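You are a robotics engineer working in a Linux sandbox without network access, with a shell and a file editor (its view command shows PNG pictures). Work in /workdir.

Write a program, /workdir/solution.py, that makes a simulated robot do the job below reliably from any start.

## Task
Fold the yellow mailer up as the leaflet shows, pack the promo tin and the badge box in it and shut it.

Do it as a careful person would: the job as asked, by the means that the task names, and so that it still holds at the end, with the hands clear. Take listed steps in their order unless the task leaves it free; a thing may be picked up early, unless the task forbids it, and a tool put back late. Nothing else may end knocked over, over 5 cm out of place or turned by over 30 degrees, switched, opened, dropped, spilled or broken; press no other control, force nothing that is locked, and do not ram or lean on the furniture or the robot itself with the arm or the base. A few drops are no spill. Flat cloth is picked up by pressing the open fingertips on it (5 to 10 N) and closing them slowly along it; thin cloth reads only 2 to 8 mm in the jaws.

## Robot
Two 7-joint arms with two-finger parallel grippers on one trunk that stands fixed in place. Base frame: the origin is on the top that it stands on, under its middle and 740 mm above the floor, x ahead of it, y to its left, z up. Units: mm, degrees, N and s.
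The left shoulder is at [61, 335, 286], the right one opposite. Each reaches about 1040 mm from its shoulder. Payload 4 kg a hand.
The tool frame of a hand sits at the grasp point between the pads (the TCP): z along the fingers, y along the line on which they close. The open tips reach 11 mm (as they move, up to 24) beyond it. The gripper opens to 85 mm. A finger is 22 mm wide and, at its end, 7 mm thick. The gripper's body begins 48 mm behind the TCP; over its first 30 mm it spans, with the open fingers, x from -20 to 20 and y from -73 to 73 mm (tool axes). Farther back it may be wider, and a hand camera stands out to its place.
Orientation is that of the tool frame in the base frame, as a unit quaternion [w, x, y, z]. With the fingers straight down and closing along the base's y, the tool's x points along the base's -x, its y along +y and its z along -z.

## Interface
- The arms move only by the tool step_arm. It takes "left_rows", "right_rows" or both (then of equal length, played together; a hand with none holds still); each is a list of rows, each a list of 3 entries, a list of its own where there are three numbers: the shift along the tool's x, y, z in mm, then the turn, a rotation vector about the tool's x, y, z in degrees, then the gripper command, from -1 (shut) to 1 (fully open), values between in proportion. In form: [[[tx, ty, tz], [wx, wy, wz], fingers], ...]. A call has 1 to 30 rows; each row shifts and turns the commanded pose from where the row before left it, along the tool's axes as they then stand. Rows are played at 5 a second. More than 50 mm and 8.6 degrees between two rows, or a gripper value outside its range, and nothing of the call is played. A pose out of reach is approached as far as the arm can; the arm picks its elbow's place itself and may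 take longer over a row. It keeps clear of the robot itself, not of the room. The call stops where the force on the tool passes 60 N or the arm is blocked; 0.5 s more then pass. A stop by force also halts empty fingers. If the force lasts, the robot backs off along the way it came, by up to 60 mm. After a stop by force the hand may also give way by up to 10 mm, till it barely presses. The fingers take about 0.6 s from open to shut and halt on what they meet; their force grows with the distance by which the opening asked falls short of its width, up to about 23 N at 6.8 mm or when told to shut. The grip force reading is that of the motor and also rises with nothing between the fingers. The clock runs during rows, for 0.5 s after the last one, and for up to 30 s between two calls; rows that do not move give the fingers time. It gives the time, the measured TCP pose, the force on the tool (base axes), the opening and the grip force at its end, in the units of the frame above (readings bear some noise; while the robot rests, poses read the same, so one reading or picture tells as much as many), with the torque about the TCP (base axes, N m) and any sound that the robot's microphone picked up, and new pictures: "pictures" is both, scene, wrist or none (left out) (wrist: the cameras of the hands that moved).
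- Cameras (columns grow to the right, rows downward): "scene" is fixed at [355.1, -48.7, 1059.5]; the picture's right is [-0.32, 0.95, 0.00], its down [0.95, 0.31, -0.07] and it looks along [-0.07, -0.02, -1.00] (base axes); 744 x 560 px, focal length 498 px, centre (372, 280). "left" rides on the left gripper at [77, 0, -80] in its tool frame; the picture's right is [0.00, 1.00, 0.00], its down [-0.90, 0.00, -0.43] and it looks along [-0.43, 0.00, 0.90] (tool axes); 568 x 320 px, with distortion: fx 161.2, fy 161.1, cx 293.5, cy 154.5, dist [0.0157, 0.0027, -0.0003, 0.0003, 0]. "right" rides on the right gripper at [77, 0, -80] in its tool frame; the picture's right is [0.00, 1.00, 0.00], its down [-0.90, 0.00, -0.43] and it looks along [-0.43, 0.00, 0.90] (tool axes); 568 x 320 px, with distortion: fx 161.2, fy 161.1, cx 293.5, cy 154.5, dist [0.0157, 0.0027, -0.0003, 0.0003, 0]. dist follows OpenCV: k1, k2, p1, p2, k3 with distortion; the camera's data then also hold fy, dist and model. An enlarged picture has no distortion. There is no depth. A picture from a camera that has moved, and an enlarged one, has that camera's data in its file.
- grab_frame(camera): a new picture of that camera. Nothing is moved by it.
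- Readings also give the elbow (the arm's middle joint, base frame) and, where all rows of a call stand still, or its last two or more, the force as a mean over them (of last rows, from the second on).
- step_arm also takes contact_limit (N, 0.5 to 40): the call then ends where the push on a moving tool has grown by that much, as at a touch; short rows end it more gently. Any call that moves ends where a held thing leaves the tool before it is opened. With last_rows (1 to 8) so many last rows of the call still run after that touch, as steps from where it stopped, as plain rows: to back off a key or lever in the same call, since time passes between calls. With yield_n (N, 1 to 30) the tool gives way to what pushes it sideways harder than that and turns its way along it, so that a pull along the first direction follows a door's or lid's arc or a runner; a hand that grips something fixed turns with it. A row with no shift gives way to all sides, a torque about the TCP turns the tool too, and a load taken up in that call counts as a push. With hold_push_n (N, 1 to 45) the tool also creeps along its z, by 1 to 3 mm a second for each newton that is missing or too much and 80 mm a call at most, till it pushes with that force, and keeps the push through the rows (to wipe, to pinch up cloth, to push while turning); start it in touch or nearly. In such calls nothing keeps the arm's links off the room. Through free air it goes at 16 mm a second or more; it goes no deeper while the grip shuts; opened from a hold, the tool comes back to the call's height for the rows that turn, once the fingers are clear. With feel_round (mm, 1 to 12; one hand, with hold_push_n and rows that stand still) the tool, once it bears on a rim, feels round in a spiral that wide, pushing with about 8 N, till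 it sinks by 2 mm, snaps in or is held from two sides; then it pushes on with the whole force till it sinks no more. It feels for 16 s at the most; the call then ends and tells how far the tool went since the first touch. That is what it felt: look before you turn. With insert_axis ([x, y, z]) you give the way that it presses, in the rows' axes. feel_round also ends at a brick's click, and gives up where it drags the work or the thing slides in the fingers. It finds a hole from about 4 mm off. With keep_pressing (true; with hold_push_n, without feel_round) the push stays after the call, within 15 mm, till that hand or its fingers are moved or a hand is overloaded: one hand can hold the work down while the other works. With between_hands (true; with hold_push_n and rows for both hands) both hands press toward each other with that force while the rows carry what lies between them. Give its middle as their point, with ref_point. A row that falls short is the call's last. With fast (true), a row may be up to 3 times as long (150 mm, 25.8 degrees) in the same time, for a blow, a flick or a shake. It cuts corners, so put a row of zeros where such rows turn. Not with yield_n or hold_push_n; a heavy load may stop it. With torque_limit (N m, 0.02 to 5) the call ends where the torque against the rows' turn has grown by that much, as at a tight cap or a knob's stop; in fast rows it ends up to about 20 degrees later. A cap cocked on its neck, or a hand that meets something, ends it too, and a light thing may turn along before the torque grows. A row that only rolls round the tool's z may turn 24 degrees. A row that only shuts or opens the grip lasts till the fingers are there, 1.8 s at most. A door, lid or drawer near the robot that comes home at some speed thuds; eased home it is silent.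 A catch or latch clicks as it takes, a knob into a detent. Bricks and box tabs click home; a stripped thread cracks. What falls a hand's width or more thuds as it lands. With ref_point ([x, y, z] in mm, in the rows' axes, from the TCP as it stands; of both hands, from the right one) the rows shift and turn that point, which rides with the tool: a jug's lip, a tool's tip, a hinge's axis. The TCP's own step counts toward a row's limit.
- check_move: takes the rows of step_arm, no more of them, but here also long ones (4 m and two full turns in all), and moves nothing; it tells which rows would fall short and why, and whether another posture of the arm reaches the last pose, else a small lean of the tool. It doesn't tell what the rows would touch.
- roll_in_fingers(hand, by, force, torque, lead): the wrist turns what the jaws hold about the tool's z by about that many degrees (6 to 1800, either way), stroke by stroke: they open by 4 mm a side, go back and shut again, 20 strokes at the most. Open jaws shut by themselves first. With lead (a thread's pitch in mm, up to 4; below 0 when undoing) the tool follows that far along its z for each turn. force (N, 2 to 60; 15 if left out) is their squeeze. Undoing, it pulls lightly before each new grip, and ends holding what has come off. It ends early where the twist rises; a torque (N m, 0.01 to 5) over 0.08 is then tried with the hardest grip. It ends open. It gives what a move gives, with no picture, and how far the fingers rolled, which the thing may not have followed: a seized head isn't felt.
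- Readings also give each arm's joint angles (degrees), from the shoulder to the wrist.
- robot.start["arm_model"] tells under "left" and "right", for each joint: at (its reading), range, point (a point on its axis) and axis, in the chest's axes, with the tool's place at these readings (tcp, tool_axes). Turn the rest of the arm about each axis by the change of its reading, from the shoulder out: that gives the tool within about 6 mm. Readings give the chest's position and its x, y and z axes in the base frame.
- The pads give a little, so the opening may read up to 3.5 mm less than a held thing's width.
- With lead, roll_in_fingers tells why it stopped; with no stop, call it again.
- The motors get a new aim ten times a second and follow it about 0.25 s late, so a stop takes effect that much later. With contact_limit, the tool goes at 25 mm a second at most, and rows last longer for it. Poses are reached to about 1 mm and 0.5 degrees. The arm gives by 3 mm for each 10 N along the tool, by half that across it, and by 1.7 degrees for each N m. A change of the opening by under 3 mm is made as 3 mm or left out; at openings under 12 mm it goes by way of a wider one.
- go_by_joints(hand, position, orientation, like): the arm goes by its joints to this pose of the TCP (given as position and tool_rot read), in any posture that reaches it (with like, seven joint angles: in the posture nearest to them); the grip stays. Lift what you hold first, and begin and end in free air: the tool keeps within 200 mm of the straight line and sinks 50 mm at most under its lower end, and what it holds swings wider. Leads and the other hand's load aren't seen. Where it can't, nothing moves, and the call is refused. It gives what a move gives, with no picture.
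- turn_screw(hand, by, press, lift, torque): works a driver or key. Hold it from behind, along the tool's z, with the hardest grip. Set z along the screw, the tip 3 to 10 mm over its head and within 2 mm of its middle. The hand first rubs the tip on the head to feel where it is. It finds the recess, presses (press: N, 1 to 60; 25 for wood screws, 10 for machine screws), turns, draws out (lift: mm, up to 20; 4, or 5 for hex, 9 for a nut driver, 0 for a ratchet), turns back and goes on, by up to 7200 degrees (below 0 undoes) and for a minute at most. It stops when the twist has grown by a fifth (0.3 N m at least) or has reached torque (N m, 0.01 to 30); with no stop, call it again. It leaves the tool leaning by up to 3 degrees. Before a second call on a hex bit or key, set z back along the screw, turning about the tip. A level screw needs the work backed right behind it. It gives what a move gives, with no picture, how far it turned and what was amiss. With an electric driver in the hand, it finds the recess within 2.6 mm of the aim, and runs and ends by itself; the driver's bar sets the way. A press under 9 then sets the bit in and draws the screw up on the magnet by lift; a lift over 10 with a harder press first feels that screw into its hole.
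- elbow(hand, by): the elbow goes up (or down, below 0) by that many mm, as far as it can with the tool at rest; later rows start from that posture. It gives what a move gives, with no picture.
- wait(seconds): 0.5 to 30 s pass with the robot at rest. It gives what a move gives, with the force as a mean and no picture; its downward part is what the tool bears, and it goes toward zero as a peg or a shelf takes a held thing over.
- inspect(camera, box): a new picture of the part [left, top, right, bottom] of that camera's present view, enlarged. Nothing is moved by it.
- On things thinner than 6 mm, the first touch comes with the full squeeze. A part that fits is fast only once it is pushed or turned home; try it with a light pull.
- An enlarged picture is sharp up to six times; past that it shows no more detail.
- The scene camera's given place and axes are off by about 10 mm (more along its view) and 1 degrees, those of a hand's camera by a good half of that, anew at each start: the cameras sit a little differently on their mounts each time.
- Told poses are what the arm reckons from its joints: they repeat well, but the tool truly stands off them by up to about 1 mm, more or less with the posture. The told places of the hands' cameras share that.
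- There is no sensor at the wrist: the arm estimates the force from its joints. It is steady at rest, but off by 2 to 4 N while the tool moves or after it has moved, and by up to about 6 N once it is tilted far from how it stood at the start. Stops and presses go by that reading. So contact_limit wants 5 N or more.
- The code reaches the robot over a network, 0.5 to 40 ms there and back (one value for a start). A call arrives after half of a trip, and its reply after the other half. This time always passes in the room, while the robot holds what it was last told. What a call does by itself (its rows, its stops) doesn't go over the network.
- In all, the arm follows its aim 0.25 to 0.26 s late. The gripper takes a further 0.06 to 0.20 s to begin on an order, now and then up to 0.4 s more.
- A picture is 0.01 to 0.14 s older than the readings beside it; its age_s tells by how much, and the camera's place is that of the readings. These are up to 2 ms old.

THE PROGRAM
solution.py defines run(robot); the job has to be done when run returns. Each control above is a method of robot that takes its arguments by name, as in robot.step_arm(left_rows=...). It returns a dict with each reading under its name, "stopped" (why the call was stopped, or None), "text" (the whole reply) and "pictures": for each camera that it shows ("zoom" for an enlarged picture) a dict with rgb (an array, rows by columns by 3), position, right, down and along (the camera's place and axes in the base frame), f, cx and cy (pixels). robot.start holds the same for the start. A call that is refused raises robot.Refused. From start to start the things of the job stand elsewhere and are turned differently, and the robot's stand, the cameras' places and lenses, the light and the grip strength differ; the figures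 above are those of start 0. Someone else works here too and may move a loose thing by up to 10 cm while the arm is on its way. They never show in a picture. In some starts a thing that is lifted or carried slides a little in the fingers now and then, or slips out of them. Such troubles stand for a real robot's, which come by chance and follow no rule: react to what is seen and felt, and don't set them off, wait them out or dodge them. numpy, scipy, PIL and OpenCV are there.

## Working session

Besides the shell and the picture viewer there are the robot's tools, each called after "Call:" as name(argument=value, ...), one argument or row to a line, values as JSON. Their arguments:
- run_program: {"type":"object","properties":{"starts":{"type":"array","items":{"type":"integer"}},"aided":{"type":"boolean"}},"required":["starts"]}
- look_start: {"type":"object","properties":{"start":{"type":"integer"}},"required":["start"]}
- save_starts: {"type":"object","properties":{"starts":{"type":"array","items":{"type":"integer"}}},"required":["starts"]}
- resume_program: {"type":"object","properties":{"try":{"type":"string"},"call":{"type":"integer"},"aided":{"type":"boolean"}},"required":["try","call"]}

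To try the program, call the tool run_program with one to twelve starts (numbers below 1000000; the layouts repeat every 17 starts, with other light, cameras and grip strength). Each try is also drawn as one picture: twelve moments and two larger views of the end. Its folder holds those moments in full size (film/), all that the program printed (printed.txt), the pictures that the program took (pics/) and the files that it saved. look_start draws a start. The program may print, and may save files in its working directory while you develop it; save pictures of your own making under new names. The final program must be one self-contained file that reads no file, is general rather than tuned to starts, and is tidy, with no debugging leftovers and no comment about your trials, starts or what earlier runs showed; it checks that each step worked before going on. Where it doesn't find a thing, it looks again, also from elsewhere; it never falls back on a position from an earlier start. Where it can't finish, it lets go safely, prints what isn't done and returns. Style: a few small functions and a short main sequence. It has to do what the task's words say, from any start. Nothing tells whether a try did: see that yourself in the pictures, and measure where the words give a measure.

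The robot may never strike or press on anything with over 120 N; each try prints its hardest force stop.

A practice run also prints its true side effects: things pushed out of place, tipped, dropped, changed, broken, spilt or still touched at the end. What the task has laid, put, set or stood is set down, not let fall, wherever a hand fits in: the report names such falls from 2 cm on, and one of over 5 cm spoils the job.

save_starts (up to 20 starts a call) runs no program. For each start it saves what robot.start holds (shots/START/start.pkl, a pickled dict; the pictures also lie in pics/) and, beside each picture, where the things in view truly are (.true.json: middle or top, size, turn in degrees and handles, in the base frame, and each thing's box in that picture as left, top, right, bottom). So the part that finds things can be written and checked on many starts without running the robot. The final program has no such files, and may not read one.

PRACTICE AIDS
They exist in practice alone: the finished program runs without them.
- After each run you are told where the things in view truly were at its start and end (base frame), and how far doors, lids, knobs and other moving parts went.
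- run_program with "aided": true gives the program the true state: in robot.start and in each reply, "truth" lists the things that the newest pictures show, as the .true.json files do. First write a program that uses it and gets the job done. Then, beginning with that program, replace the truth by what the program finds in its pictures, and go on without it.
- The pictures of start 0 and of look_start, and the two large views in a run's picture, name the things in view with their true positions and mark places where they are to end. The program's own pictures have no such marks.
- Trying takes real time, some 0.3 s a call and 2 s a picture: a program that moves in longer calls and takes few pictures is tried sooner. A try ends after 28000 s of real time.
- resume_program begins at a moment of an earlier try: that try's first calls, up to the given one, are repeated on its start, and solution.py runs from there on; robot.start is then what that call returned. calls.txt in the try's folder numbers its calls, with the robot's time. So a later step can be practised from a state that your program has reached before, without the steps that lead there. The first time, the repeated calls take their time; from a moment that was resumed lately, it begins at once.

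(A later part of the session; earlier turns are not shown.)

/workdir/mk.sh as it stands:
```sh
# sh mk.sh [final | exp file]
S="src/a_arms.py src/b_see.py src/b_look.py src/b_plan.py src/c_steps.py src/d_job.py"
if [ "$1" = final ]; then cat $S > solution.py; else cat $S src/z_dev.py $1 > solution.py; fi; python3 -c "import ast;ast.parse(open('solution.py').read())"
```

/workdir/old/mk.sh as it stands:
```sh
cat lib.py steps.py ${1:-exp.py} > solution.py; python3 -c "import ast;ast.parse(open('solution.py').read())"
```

View /workdir/pics/m107.png

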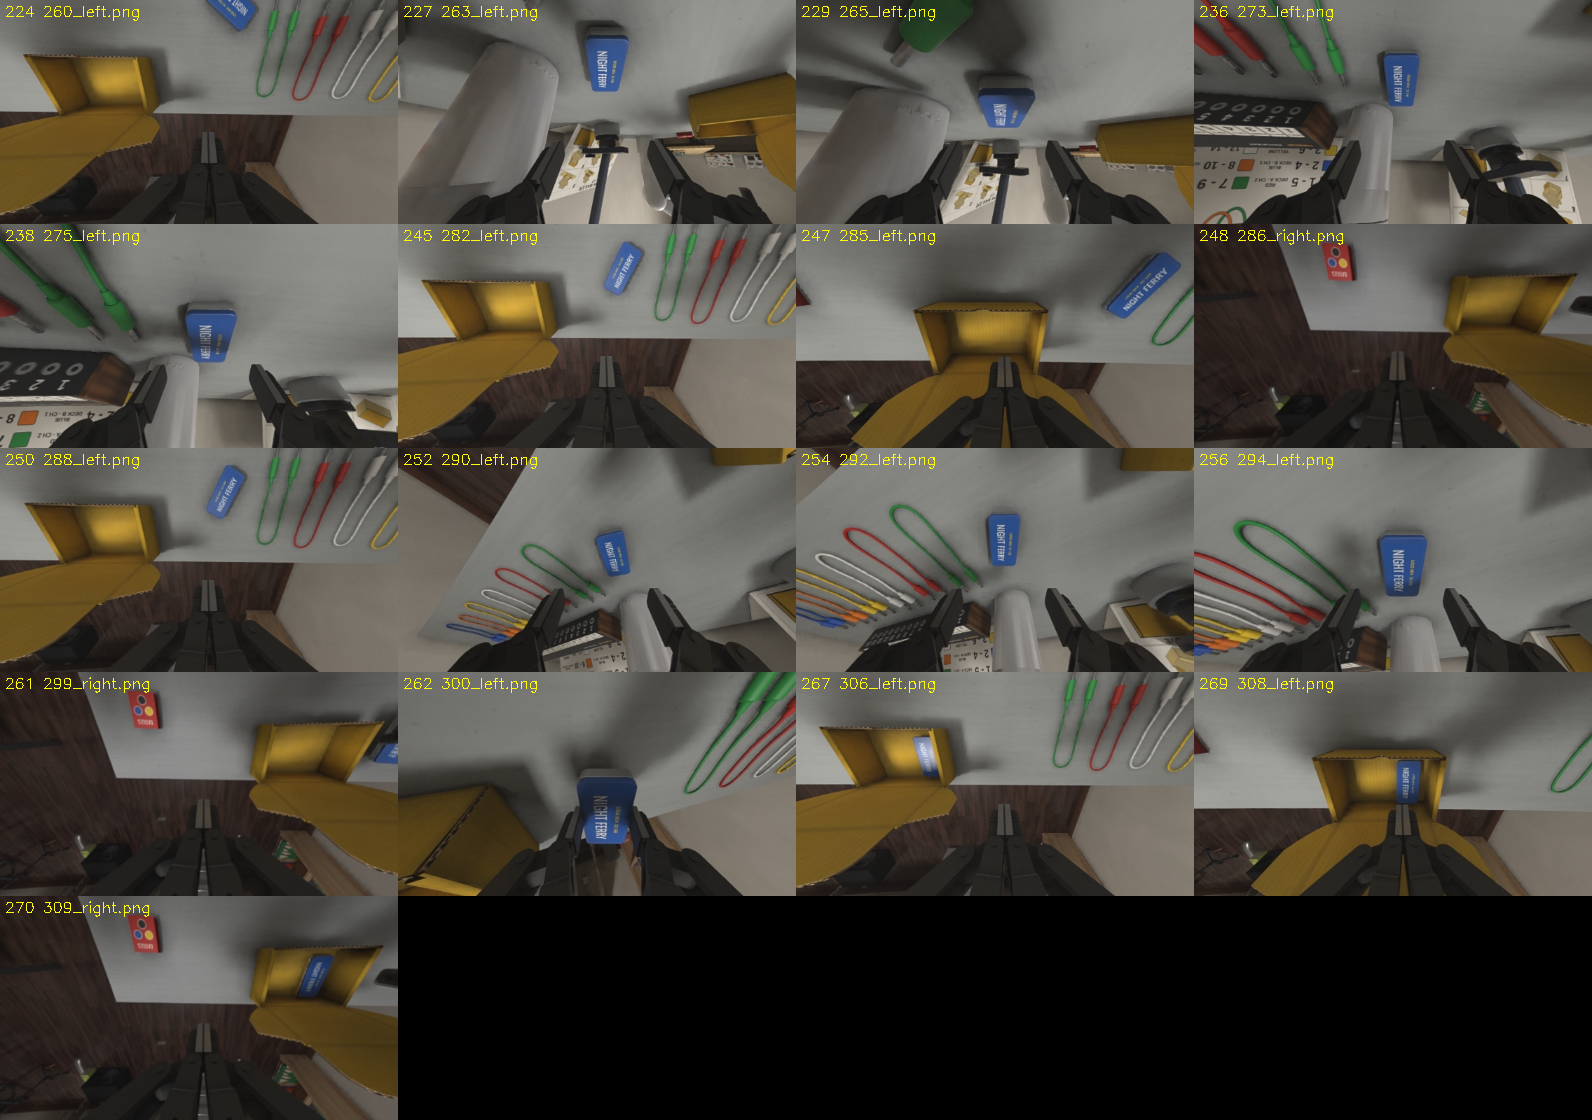

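View /workdir/pics/m111.png

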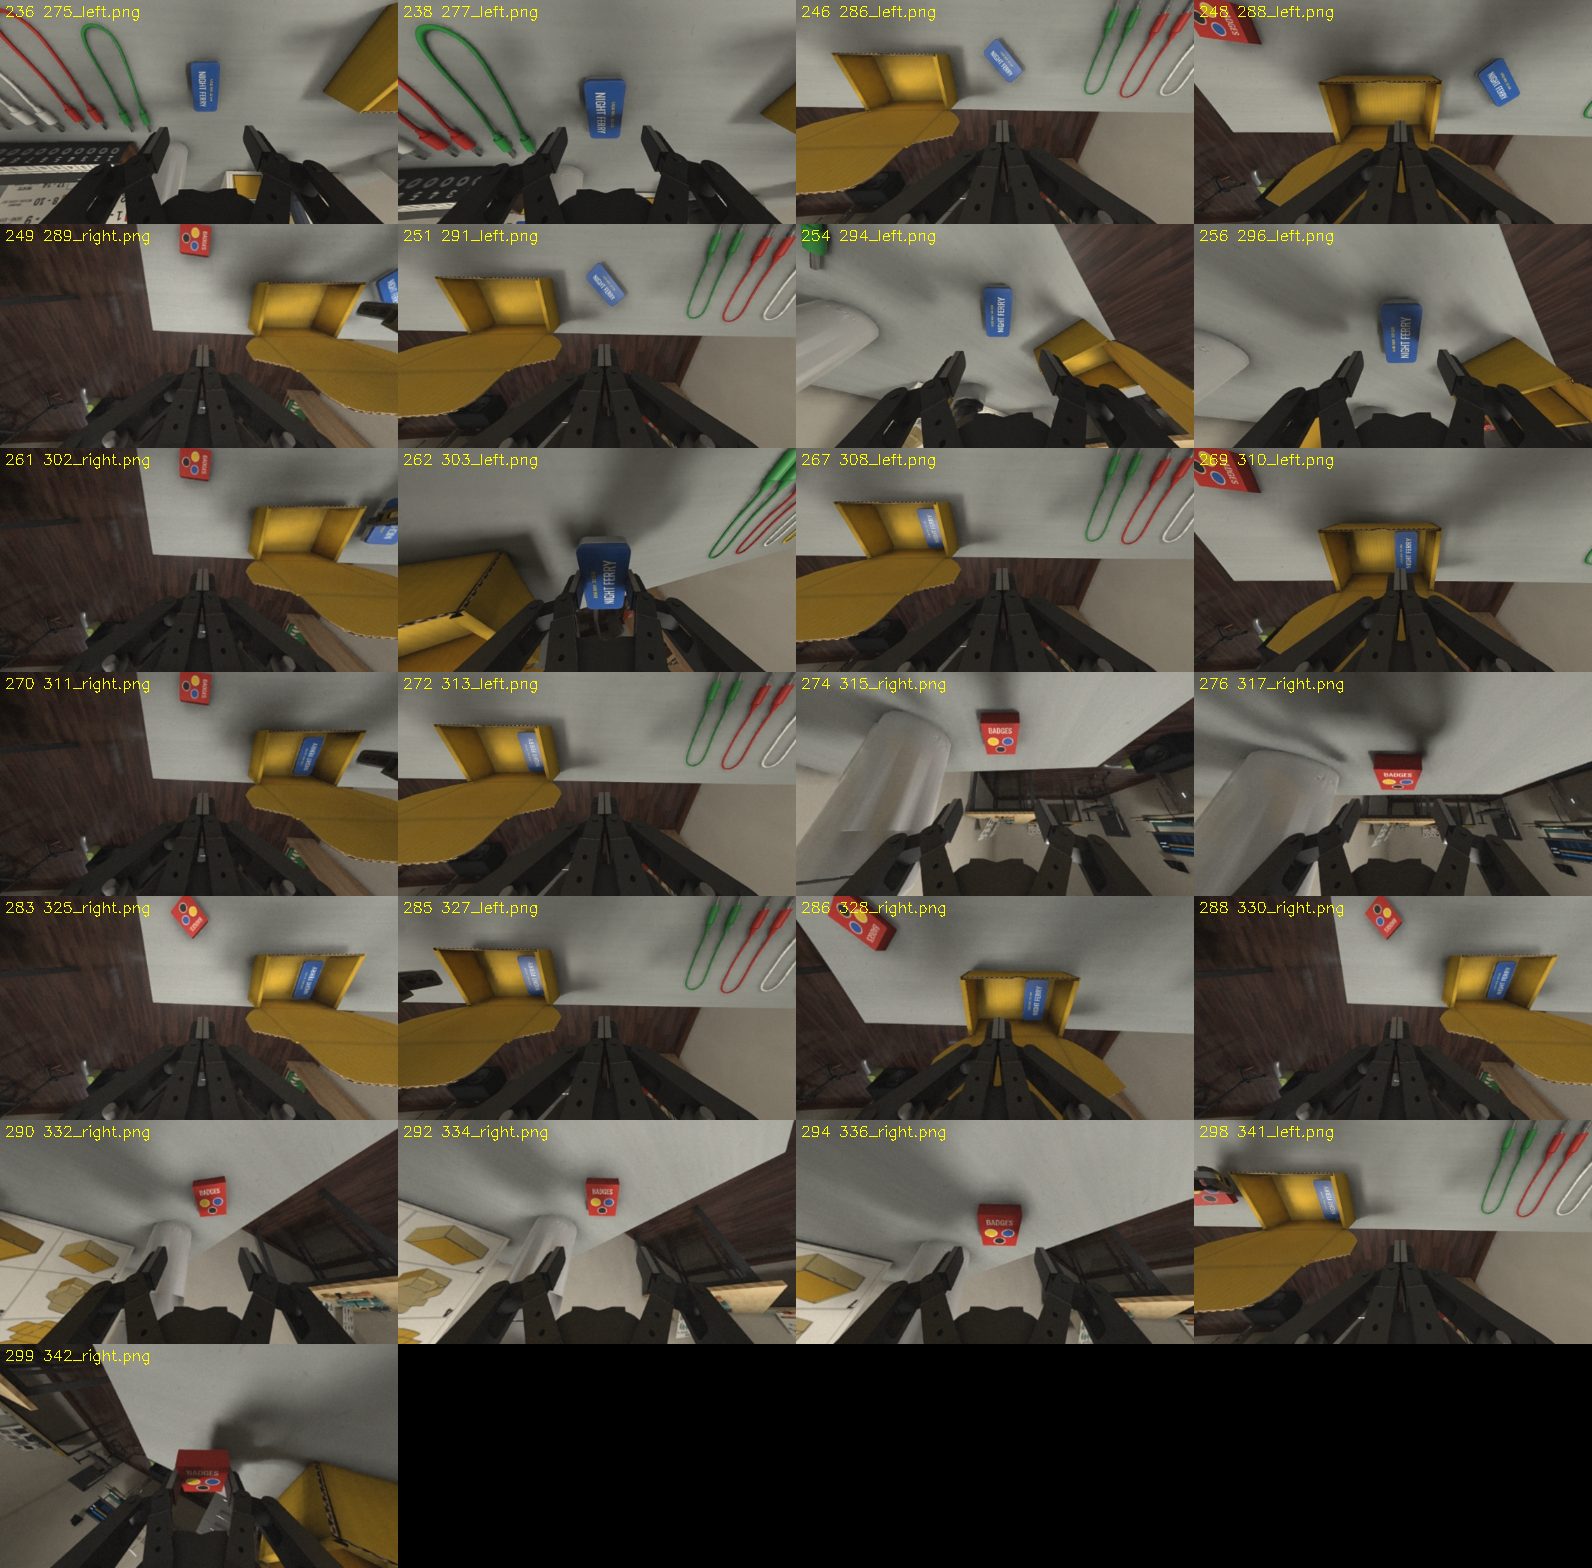

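Call:
run_program(
  starts=[112,113,114,115,116],
)

```text
start 112: the program ran to its end; ended at 791 s after 352 calls; force stops 0; side effects: none; picture: runs/070_start112/film.png
truly, at the start (base frame, mm): yellow mailer middle [258.0, -135.0, 2.0], turned 67.0 degrees; promo tin middle [160.0, 232.0, 10.0], turned -93.0 degrees; yellow mailer inside top [255.0, -133.0, 3.0], turned 67.0 degrees; badge box middle [317.0, -385.0, 10.0], turned 14.0 degrees; yellow mailer left front ear middle [294.0, -277.0, 2.0], turned to -0.0 degrees (shut 90.0, open 0.0); yellow mailer right front ear middle [386.0, -64.0, 2.0], turned to -0.0 degrees (shut 90.0, open 0.0); yellow mailer right inner wall middle [335.0, 43.0, 2.0], turned to 0.0 degrees (shut 90.0, open 0.0); yellow mailer right wall top middle [322.0, 12.0, 2.0], turned to 0.0 degrees (shut 90.0, open 0.0); yellow mailer front wall middle [341.0, -171.0, 2.0], turned to 0.0 degrees (shut 90.0, open 0.0); yellow mailer right outer wall middle [308.0, -20.0, 2.0], turned to -0.0 degrees (shut 90.0, open 0.0); yellow mailer left inner wall middle [181.0, -313.0, 2.0], turned to 0.0 degrees (shut 90.0, open 0.0); yellow mailer left wall top middle [195.0, -281.0, 2.0], turned to 0.0 degrees (shut 90.0, open 0.0); yellow mailer left outer wall middle [209.0, -249.0, 2.0], turned to -0.0 degrees (shut 90.0, open 0.0); yellow mailer right back ear middle [223.0, 7.0, 2.0], turned to 0.0 degrees (shut 90.0, open 0.0)
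truly, at the end (base frame, mm): yellow mailer middle [329.0, -14.0, 2.0], turned -88.0 degrees; promo tin middle [328.0, 30.0, 13.0], turned 93.0 degrees; yellow mailer inside top [333.0, -13.0, 3.0], turned -88.0 degrees; badge box middle [331.0, -57.0, 13.0], turned -88.0 degrees; yellow mailer left wall top middle [326.0, 77.0, 64.0], turned to 92.9 degrees (shut 90.0, open 0.0); yellow mailer right wall top middle [332.0, -104.0, 64.0], turned to 93.5 degrees (shut 90.0, open 0.0); yellow mailer left outer wall middle [326.0, 80.0, 33.0], turned to 89.6 degrees (shut 90.0, open 0.0); yellow mailer right outer wall middle [332.0, -107.0, 33.0], turned to 89.6 degrees (shut 90.0, open 0.0); yellow mailer left lid wing middle [327.0, 68.0, 39.0], turned to 91.6 degrees (shut 90.0, open 0.0); yellow mailer right lid wing middle [333.0, -95.0, 39.0], turned to 91.3 degrees (shut 90.0, open 0.0); yellow mailer left inner wall middle [326.0, 73.0, 33.0], turned to 86.5 degrees (shut 90.0, open 0.0); yellow mailer right back ear middle [364.0, -102.0, 31.0], turned to 89.5 degrees (shut 90.0, open 0.0); yellow mailer right inner wall middle [332.0, -100.0, 33.0], turned to 85.8 degrees (shut 90.0, open 0.0); yellow mailer lid middle [329.0, -14.0, 62.0], turned to 91.1 degrees (shut 90.0, open 0.0); green patch lead middle [293.0, 390.0, 3.0]; yellow mailer back wall middle [387.0, -11.0, 33.0], turned to 91.1 degrees (shut 90.0, open 0.0)
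truly, parts that move: yellow mailer left front ear turns from 90 (shut) to 0 (open) degrees: -0 at the start, -0 to 172 on the way, 89.5 at the end; yellow mailer right front ear turns from 90 (shut) to 0 (open) degrees: -0 at the start, -0 to 170.5 on the way, 89.5 at the end; yellow mailer right inner wall turns from 90 (shut) to 0 (open) degrees: 0 at the start, 0 to 100.5 on the way, 85.8 at the end; yellow mailer right wall top turns from 90 (shut) to 0 (open) degrees: 0 at the start, 0 to 94.2 on the way, 93.5 at the end; yellow mailer front wall turns from 90 (shut) to 0 (open) degrees: 0 at the start, 0 to 116.8 on the way, 89.3 at the end; yellow mailer right outer wall turns from 90 (shut) to 0 (open) degrees: -0 at the start, -0.1 to 103.4 on the way, 89.6 at the end; yellow mailer left inner wall turns from 90 (shut) to 0 (open) degrees: 0 at the start, 0 to 108.4 on the way, 86.5 at the end; yellow mailer left wall top turns from 90 (shut) to 0 (open) degrees: 0 at the start, 0 to 94.2 on the way, 92.9 at the end
The mailer is folded, packed and shut.

start 113: the program ran to its end; ended at 613 s after 285 calls; force stops 1, the hardest at 76 N; side effects: none; picture: runs/070_start113/film.png
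truly, at the start (base frame, mm): yellow mailer middle [212.0, -87.0, 2.0], turned 120.0 degrees; promo tin middle [250.0, 265.0, 10.0], turned 152.0 degrees; yellow mailer inside top [209.0, -89.0, 3.0], turned 120.0 degrees; badge box middle [204.0, -335.0, 10.0], turned -37.0 degrees; yellow mailer front wall middle [291.0, -42.0, 2.0], turned to 0.0 degrees (shut 90.0, open 0.0); yellow mailer left inner wall middle [309.0, -255.0, 2.0], turned to 0.0 degrees (shut 90.0, open 0.0); yellow mailer left front ear middle [348.0, -143.0, 2.0], turned to -0.0 degrees (shut 90.0, open 0.0); yellow mailer right front ear middle [232.0, 58.0, 2.0], turned to -0.0 degrees (shut 90.0, open 0.0); yellow mailer left wall top middle [292.0, -226.0, 2.0], turned to 0.0 degrees (shut 90.0, open 0.0)
truly, at the end (base frame, mm): yellow mailer middle [251.0, 22.0, 2.0], turned -91.0 degrees; promo tin middle [250.0, 265.0, 10.0], turned 152.0 degrees; yellow mailer inside top [255.0, 22.0, 3.0], turned -91.0 degrees; badge box middle [204.0, -335.0, 10.0], turned -37.0 degrees; yellow mailer right inner wall middle [249.0, -121.0, 52.0], turned to 64.0 degrees (shut 90.0, open 0.0); yellow mailer right front ear middle [195.0, -73.0, 41.0], turned to 78.7 degrees (shut 90.0, open 0.0); yellow mailer right wall top middle [249.0, -134.0, 22.0], turned to 39.5 degrees (shut 90.0, open 0.0); yellow mailer right outer wall middle [249.0, -102.0, 10.0], turned to 16.0 degrees (shut 90.0, open 0.0); yellow mailer right back ear middle [314.0, -74.0, 41.0], turned to 78.0 degrees (shut 90.0, open 0.0); yellow mailer right lid wing middle [399.0, -85.0, 82.0], turned to -0.4 degrees (shut 90.0, open 0.0); yellow mailer front wall middle [174.0, 22.0, 28.0], turned to 56.4 degrees (shut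 90.0, open 0.0); yellow mailer back wall middle [333.0, 21.0, 23.0], turned to 41.6 degrees (shut 90.0, open 0.0); yellow mailer lid middle [400.0, 20.0, 81.0], turned to -0.3 degrees (shut 90.0, open 0.0); yellow mailer tuck flap middle [464.0, 20.0, 138.0], turned to 0.5 degrees (shut 90.0, open 0.0); yellow mailer left front ear middle [198.0, 113.0, 41.0], turned to 87.3 degrees (shut 90.0, open 0.0); yellow mailer left back ear middle [316.0, 114.0, 41.0], turned to 82.5 degrees (shut 90.0, open 0.0)
truly, parts that move: yellow mailer front wall turns from 90 (shut) to 0 (open) degrees: 0 at the start, 0 to 113.7 on the way, 56.4 at the end; yellow mailer left inner wall turns from 90 (shut) to 0 (open) degrees: 0 at the start, 0 to 58 on the way, 25.5 at the end; yellow mailer left front ear turns from 90 (shut) to 0 (open) degrees: -0 at the start, -0 to 171.9 on the way, 87.3 at the end; yellow mailer right front ear turns from 90 (shut) to 0 (open) degrees: -0 at the start, -0 to 171.8 on the way, 78.7 at the end; yellow mailer left wall top turns from 90 (shut) to 0 (open) degrees: 0 at the start, -0.1 to 6.2 on the way, 1 at the end; yellow mailer right inner wall turns from 90 (shut) to 0 (open) degrees: 0 at the start, 0 to 110.5 on the way, 64 at the end; yellow mailer right wall top turns from 90 (shut) to 0 (open) degrees: 0 at the start, 0 to 71.5 on the way, 39.5 at the end; yellow mailer left outer wall turns from 90 (shut) to 0 (open) degrees: -0 at the start, -0.1 to 103.7 on the way, 43.4 at the end
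Stopped: the mailer is nowhere to be seen. Not done: roll the side walls in; pack the promo tin; pack the badge box; fold the tuck flap and the wings; shut the lid.

start 114: the program ran to its end; ended at 749 s after 337 calls; force stops 0; side effects: none; picture: runs/070_start114/film.png
truly, at the start (base frame, mm): yellow mailer middle [269.0, -74.0, 2.0], turned 109.0 degrees; promo tin middle [254.0, 222.0, 10.0], turned 139.0 degrees; yellow mailer inside top [266.0, -75.0, 3.0], turned 109.0 degrees; badge box middle [270.0, -393.0, 10.0], turned -25.0 degrees; yellow mailer front wall middle [355.0, -45.0, 2.0], turned to 0.0 degrees (shut 90.0, open 0.0); yellow mailer left inner wall middle [331.0, -258.0, 2.0], turned to 0.0 degrees (shut 90.0, open 0.0); yellow mailer left front ear middle [391.0, -156.0, 2.0], turned to -0.0 degrees (shut 90.0, open 0.0); yellow mailer right front ear middle [317.0, 64.0, 2.0], turned to -0.0 degrees (shut 90.0, open 0.0); yellow mailer left wall top middle [320.0, -226.0, 2.0], turned to 0.0 degrees (shut 90.0, open 0.0); yellow mailer left outer wall middle [309.0, -193.0, 2.0], turned to -0.0 degrees (shut 90.0, open 0.0)
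truly, at the end (base frame, mm): yellow mailer middle [335.0, -59.0, 2.0], turned -87.0 degrees; promo tin middle [332.0, -14.0, 13.0], turned -88.0 degrees; yellow mailer inside top [339.0, -59.0, 3.0], turned -87.0 degrees; badge box middle [338.0, -104.0, 13.0], turned 94.0 degrees; yellow mailer left wall top middle [330.0, 31.0, 64.0], turned to 92.2 degrees (shut 90.0, open 0.0); yellow mailer right wall top middle [340.0, -149.0, 64.0], turned to 93.0 degrees (shut 90.0, open 0.0); yellow mailer left outer wall middle [330.0, 34.0, 33.0], turned to 89.6 degrees (shut 90.0, open 0.0); yellow mailer right outer wall middle [340.0, -152.0, 33.0], turned to 89.6 degrees (shut 90.0, open 0.0); yellow mailer left lid wing middle [331.0, 22.0, 39.0], turned to 91.4 degrees (shut 90.0, open 0.0); yellow mailer right lid wing middle [340.0, -140.0, 39.0], turned to 91.1 degrees (shut 90.0, open 0.0); yellow mailer right back ear middle [372.0, -147.0, 31.0], turned to 89.5 degrees (shut 90.0, open 0.0); yellow mailer left inner wall middle [330.0, 27.0, 33.0], turned to 87.2 degrees (shut 90.0, open 0.0); yellow mailer right inner wall middle [339.0, -145.0, 33.0], turned to 86.4 degrees (shut 90.0, open 0.0); yellow mailer lid middle [335.0, -59.0, 62.0], turned to 91.2 degrees (shut 90.0, open 0.0); yellow mailer back wall middle [393.0, -56.0, 33.0], turned to 91.0 degrees (shut 90.0, open 0.0); yellow mailer tuck flap middle [278.0, -62.0, 32.0], turned to 88.4 degrees (shut 90.0, open 0.0)
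truly, parts that move: yellow mailer front wall turns from 90 (shut) to 0 (open) degrees: 0 at the start, 0 to 116.6 on the way, 89.3 at the end; yellow mailer left inner wall turns from 90 (shut) to 0 (open) degrees: 0 at the start, 0 to 109 on the way, 87.2 at the end; yellow mailer left front ear turns from 90 (shut) to 0 (open) degrees: -0 at the start, -0 to 172 on the way, 89.5 at the end; yellow mailer right front ear turns from 90 (shut) to 0 (open) degrees: -0 at the start, -0 to 172 on the way, 89.5 at the end; yellow mailer left wall top turns from 90 (shut) to 0 (open) degrees: 0 at the start, 0 to 94.1 on the way, 92.2 at the end; yellow mailer left outer wall turns from 90 (shut) to 0 (open) degrees: -0 at the start, -0.1 to 103.4 on the way, 89.6 at the end; yellow mailer right inner wall turns from 90 (shut) to 0 (open) degrees: 0 at the start, 0 to 101.3 on the way, 86.4 at the end; yellow mailer right wall top turns from 90 (shut) to 0 (open) degrees: 0 at the start, 0 to 94.3 on the way, 93 at the end
The mailer is folded, packed and shut.

start 115: the program ran to its end; ended at 750 s after 338 calls; force stops 0; side effects: none; picture: runs/070_start115/film.png
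truly, at the start (base frame, mm): yellow mailer middle [236.0, -40.0, 2.0], turned 53.0 degrees; promo tin middle [274.0, 258.0, 10.0], turned -28.0 degrees; yellow mailer inside top [233.0, -37.0, 3.0], turned 53.0 degrees; badge box middle [259.0, -360.0, 10.0], turned 158.0 degrees; yellow mailer right inner wall middle [353.0, 115.0, 2.0], turned to 0.0 degrees (shut 90.0, open 0.0); yellow mailer right wall top middle [333.0, 87.0, 2.0], turned to 0.0 degrees (shut 90.0, open 0.0); yellow mailer right front ear middle [377.0, -1.0, 2.0], turned to -0.0 degrees (shut 90.0, open 0.0); yellow mailer right outer wall middle [312.0, 60.0, 2.0], turned to -0.0 degrees (shut 90.0, open 0.0); yellow mailer left front ear middle [236.0, -186.0, 2.0], turned to -0.0 degrees (shut 90.0, open 0.0); yellow mailer right back ear middle [235.0, 107.0, 2.0], turned to 0.0 degrees (shut 90.0, open 0.0); yellow mailer front wall middle [307.0, -94.0, 2.0], turned to 0.0 degrees (shut 90.0, open 0.0); yellow mailer right lid wing middle [156.0, 153.0, 2.0], turned to 0.0 degrees (shut 90.0, open 0.0); green patch lead middle [293.0, 390.0, 3.0]; yellow mailer back wall middle [164.0, 15.0, 2.0], turned to -0.0 degrees (shut 90.0, open 0.0); yellow mailer left outer wall middle [160.0, -139.0, 2.0], turned to -0.0 degrees (shut 90.0, open 0.0); yellow mailer left wall top middle [139.0, -167.0, 2.0], turned to 0.0 degrees (shut 90.0, open 0.0)
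truly, at the end (base frame, mm): yellow mailer middle [328.0, -38.0, 2.0], turned -88.0 degrees; promo tin middle [326.0, 5.0, 13.0], turned 92.0 degrees; yellow mailer inside top [332.0, -38.0, 3.0], turned -88.0 degrees; badge box middle [330.0, -82.0, 13.0], turned -87.0 degrees; yellow mailer left wall top middle [325.0, 52.0, 64.0], turned to 92.1 degrees (shut 90.0, open 0.0); yellow mailer right wall top middle [331.0, -128.0, 64.0], turned to 92.3 degrees (shut 90.0, open 0.0); yellow mailer left outer wall middle [325.0, 55.0, 33.0], turned to 89.6 degrees (shut 90.0, open 0.0); yellow mailer right outer wall middle [331.0, -131.0, 33.0], turned to 89.6 degrees (shut 90.0, open 0.0); yellow mailer left lid wing middle [326.0, 43.0, 39.0], turned to 92.0 degrees (shut 90.0, open 0.0); yellow mailer right lid wing middle [331.0, -119.0, 39.0], turned to 91.5 degrees (shut 90.0, open 0.0); yellow mailer left inner wall middle [325.0, 48.0, 33.0], turned to 87.3 degrees (shut 90.0, open 0.0); yellow mailer right back ear middle [363.0, -127.0, 31.0], turned to 89.5 degrees (shut 90.0, open 0.0); yellow mailer right inner wall middle [330.0, -124.0, 33.0], turned to 87.1 degrees (shut 90.0, open 0.0); yellow mailer lid middle [328.0, -38.0, 62.0], turned to 91.2 degrees (shut 90.0, open 0.0); yellow mailer back wall middle [386.0, -36.0, 33.0], turned to 91.0 degrees (shut 90.0, open 0.0); yellow mailer tuck flap middle [271.0, -40.0, 32.0], turned to 88.4 degrees (shut 90.0, open 0.0)
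truly, parts that move: yellow mailer right inner wall turns from 90 (shut) to 0 (open) degrees: 0 at the start, 0 to 110.6 on the way, 87.1 at the end; yellow mailer right wall top turns from 90 (shut) to 0 (open) degrees: 0 at the start, 0 to 94.1 on the way, 92.3 at the end; yellow mailer right front ear turns from 90 (shut) to 0 (open) degrees: -0 at the start, -0 to 172 on the way, 89.5 at the end; yellow mailer right outer wall turns from 90 (shut) to 0 (open) degrees: -0 at the start, -0.1 to 102 on the way, 89.6 at the end; yellow mailer left front ear turns from 90 (shut) to 0 (open) degrees: -0 at the start, -0 to 172 on the way, 89.5 at the end; yellow mailer right back ear turns from 90 (shut) to 0 (open) degrees: 0 at the start, 0 to 162.3 on the way, 89.5 at the end; yellow mailer front wall turns from 90 (shut) to 0 (open) degrees: 0 at the start, 0 to 114.3 on the way, 89.3 at the end; yellow mailer right lid wing turns from 90 (shut) to 0 (open) degrees: 0 at the start, -0.4 to 172 on the way, 91.5 at the end
The mailer is folded, packed and shut.

start 116: the program ran to its end; ended at 772 s after 340 calls; force stops 0; side effects: none; picture: runs/070_start116/film.png
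truly, at the start (base frame, mm): yellow mailer middle [249.0, -79.0, 2.0], turned 101.0 degrees; promo tin middle [283.0, 221.0, 10.0], turned 76.0 degrees; yellow mailer inside top [245.0, -80.0, 3.0], turned 101.0 degrees; badge box middle [229.0, -380.0, 10.0], turned -125.0 degrees; yellow mailer left inner wall middle [285.0, -270.0, 2.0], turned to 0.0 degrees (shut 90.0, open 0.0); yellow mailer left front ear middle [358.0, -177.0, 2.0], turned to -0.0 degrees (shut 90.0, open 0.0); yellow mailer left wall top middle [279.0, -236.0, 2.0], turned to 0.0 degrees (shut 90.0, open 0.0); yellow mailer right front ear middle [315.0, 51.0, 2.0], turned to -0.0 degrees (shut 90.0, open 0.0); yellow mailer front wall middle [338.0, -63.0, 2.0], turned to 0.0 degrees (shut 90.0, open 0.0); yellow mailer left outer wall middle [272.0, -202.0, 2.0], turned to -0.0 degrees (shut 90.0, open 0.0); yellow mailer right outer wall middle [226.0, 43.0, 2.0], turned to -0.0 degrees (shut 90.0, open 0.0); yellow mailer left back ear middle [183.0, -210.0, 2.0], turned to 0.0 degrees (shut 90.0, open 0.0); yellow mailer right wall top middle [219.0, 78.0, 2.0], turned to 0.0 degrees (shut 90.0, open 0.0); yellow mailer right inner wall middle [213.0, 111.0, 2.0], turned to 0.0 degrees (shut 90.0, open 0.0)
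truly, at the end (base frame, mm): yellow mailer middle [334.0, -94.0, 2.0], turned -88.0 degrees; promo tin middle [331.0, -47.0, 13.0], turned -88.0 degrees; yellow mailer inside top [338.0, -94.0, 3.0], turned -88.0 degrees; badge box middle [339.0, -137.0, 13.0], turned 92.0 degrees; yellow mailer right wall top middle [337.0, -185.0, 64.0], turned to 93.0 degrees (shut 90.0, open 0.0); yellow mailer left wall top middle [331.0, -4.0, 64.0], turned to 93.1 degrees (shut 90.0, open 0.0); yellow mailer right outer wall middle [337.0, -188.0, 33.0], turned to 89.6 degrees (shut 90.0, open 0.0); yellow mailer left outer wall middle [330.0, -1.0, 33.0], turned to 89.6 degrees (shut 90.0, open 0.0); yellow mailer right lid wing middle [337.0, -176.0, 39.0], turned to 91.6 degrees (shut 90.0, open 0.0); yellow mailer right back ear middle [369.0, -183.0, 31.0], turned to 89.5 degrees (shut 90.0, open 0.0); yellow mailer left lid wing middle [332.0, -14.0, 39.0], turned to 93.1 degrees (shut 90.0, open 0.0); yellow mailer right inner wall middle [337.0, -181.0, 33.0], turned to 86.4 degrees (shut 90.0, open 0.0); yellow mailer left inner wall middle [331.0, -8.0, 33.0], turned to 86.3 degrees (shut 90.0, open 0.0); yellow mailer lid middle [334.0, -94.0, 62.0], turned to 91.2 degrees (shut 90.0, open 0.0); yellow mailer back wall middle [392.0, -92.0, 33.0], turned to 91.0 degrees (shut 90.0, open 0.0); yellow mailer tuck flap middle [278.0, -97.0, 32.0], turned to 88.4 degrees (shut 90.0, open 0.0)
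truly, parts that move: yellow mailer left inner wall turns from 90 (shut) to 0 (open) degrees: 0 at the start, 0 to 100.1 on the way, 86.3 at the end; yellow mailer left front ear turns from 90 (shut) to 0 (open) degrees: -0 at the start, -0 to 171 on the way, 89.5 at the end; yellow mailer left wall top turns from 90 (shut) to 0 (open) degrees: 0 at the start, -0.1 to 94 on the way, 93.1 at the end; yellow mailer right front ear turns from 90 (shut) to 0 (open) degrees: -0 at the start, -0 to 170.1 on the way, 89.5 at the end; yellow mailer front wall turns from 90 (shut) to 0 (open) degrees: 0 at the start, 0 to 112.2 on the way, 89.3 at the end; yellow mailer left outer wall turns from 90 (shut) to 0 (open) degrees: -0 at the start, -0.1 to 103.6 on the way, 89.6 at the end; yellow mailer right outer wall turns from 90 (shut) to 0 (open) degrees: -0 at the start, -0 to 104.8 on the way, 89.6 at the end; yellow mailer left back ear turns from 90 (shut) to 0 (open) degrees: 0 at the start, 0 to 163.5 on the way, 89.5 at the end
The mailer is folded, packed and shut.
```

View /workdir/runs/070_start113/film.png

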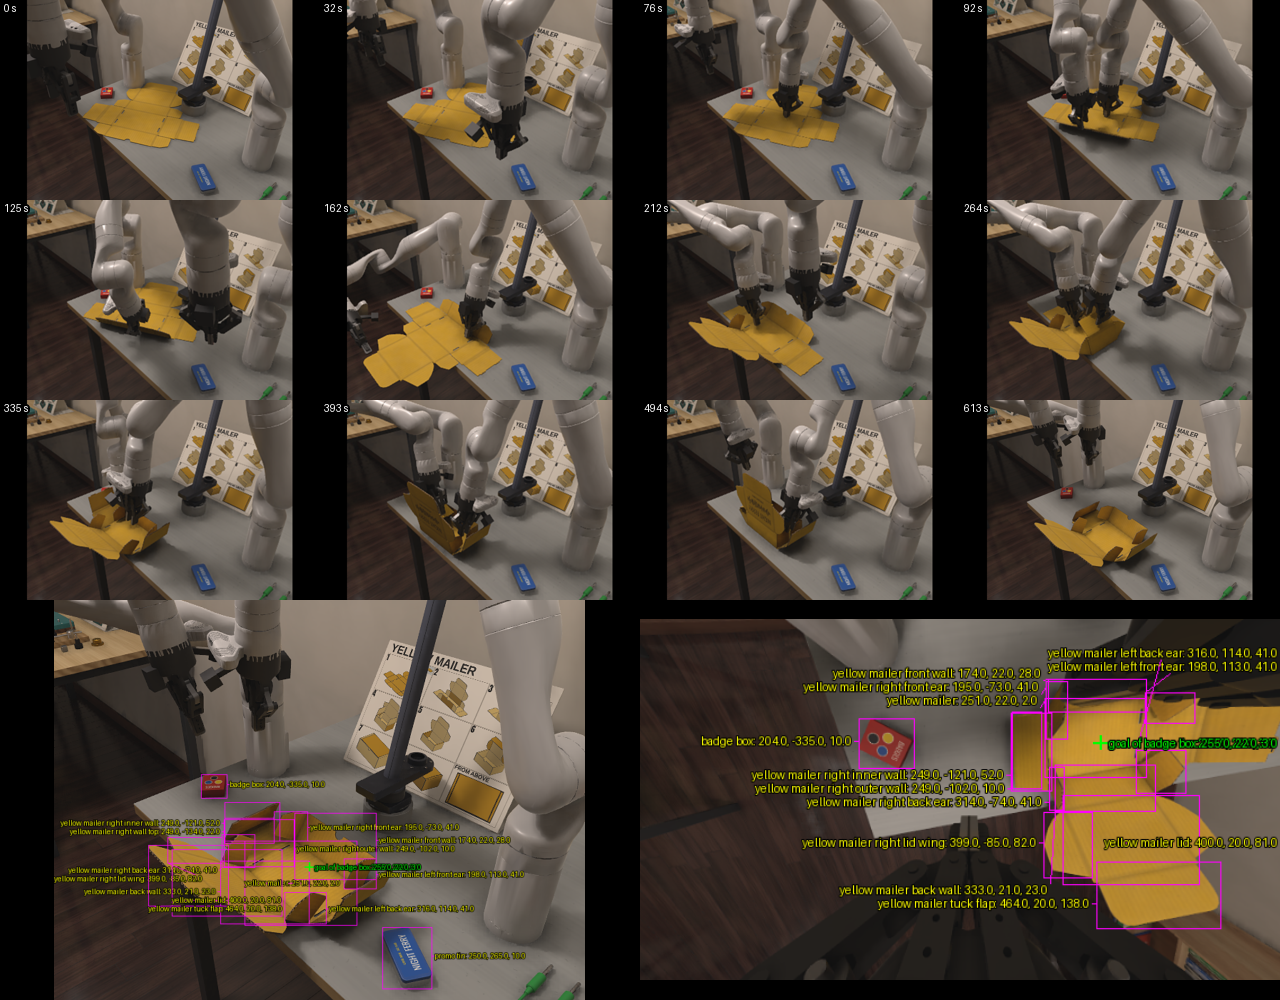

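```bash
cd /workdir && cat > mo.py <<'E'
import glob,cv2,numpy as np,os,sys
def mont(run,lo,hi,out):
    L=[l.split() for l in open(f'runs/{run}/calls.txt')]
    g=[int(l[0]) for l in L if l[3]=='grab_frame']
    P=sorted(p for p in glob.glob(f'runs/{run}/pics/*.png') if not os.path.basename(p).startswith('000'))
    print(run,g)
    ims=[]
    for n,p in zip(g,P):
        if lo<=n<=hi:
            im=cv2.imread(p); im=cv2.resize(im,(398,224)); cv2.putText(im,f'{n} {os.path.basename(p)}',(4,16),0,.5,(0,255,255),1); ims.append(im)
    while len(ims)%4: ims.append(ims[0]*0)
    cv2.imwrite(out,np.vstack([np.hstack(ims[i:i+4]) for i in range(0,len(ims),4)]))
mont(sys.argv[1],int(sys.argv[2]),int(sys.argv[3]),'pics/m.png')
E
python3 mo.py 070_start113 100 300; awk '$1>=135{printf "%s:%s%s ",$1,$2,($4=="step_arm"?"":substr($4,1,1))}' runs/070_start113/calls.txt; ls runs/070_start113/film
```

```text
070_start113 [4, 6, 8, 11, 13, 15, 23, 41, 45, 55, 56, 57, 62, 69, 74, 79, 86, 91, 96, 114, 121, 140, 169, 197, 203, 233, 260, 272, 277, 279, 281]
135:304.2 136:305.7 137:307.4 138:308.7 139:311.2 140:311.2g 141:318.0 142:323.0 143:326.6 144:328.1 145:334.8 146:338.9 147:339.8 148:340.7 149:341.6 150:342.5 151:346.6 152:347.9 153:348.8 154:349.7 155:350.6 156:353.8 157:360.3 158:364.2 159:365.1 160:366.1 161:367.0 162:367.9 163:368.8 164:369.7 165:370.6 166:371.5 167:372.4 168:373.3 169:373.3g 170:376.8 171:381.1 172:382.9 173:385.6 174:386.9 175:393.4 176:397.1 177:399.0 178:400.1 179:401.0 180:402.1 181:405.0 182:406.9 183:408.1 184:409.0 185:410.9 186:412.0 187:412.9 188:413.8 189:415.9 190:417.0 191:417.9 192:418.8 193:425.6 194:430.1 195:431.6 196:433.7 197:433.8g 198:438.5 199:439.6 200:440.5 201:441.4 202:442.3 203:442.3g 204:448.9 205:453.7 206:457.1 207:458.8 208:465.3 209:469.6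 210:470.5 211:471.4 212:472.3 213:473.2 214:474.1 215:475.0 216:475.9 217:480.0 218:481.4 219:482.3 220:483.2 221:484.1 222:487.0 223:493.6 224:497.5 225:498.4 226:499.3 227:500.2 228:501.1 229:502.0 230:502.9 231:503.8 232:504.7 233:504.7g 234:508.5 235:512.8 236:514.5 237:517.2 238:518.5 239:525.0 240:528.7 241:530.5 242:531.6 243:532.7 244:533.6 245:534.7 246:537.6 247:539.5 248:540.6 249:541.7 250:542.8 251:543.9 252:544.9 253:546.5 254:548.7 255:555.2 256:559.3 257:560.6 258:562.7 259:565.4 260:565.4g 261:571.7 262:572.8 263:573.9 264:575.8 265:576.9 266:578.6 267:580.7 268:582.2 269:583.7 270:585.9 271:586.8 272:586.8g 273:589.9 274:590.8 275:592.1 276:596.0 277:596.0g 278:599.5 279:599.5g 280:603.5 281:603.5g 282:610.3 283:611.2 284:613.5 00_0s.png
01_32s.png
02_76s.png
03_92s.png
04_125s.png
05_162s.png
06_212s.png
07_264s.png
08_335s.png
09_393s.png
10_494s.png
11_613s.png
```

```bash
cd /workdir && sh mk.sh
```

```text
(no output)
```

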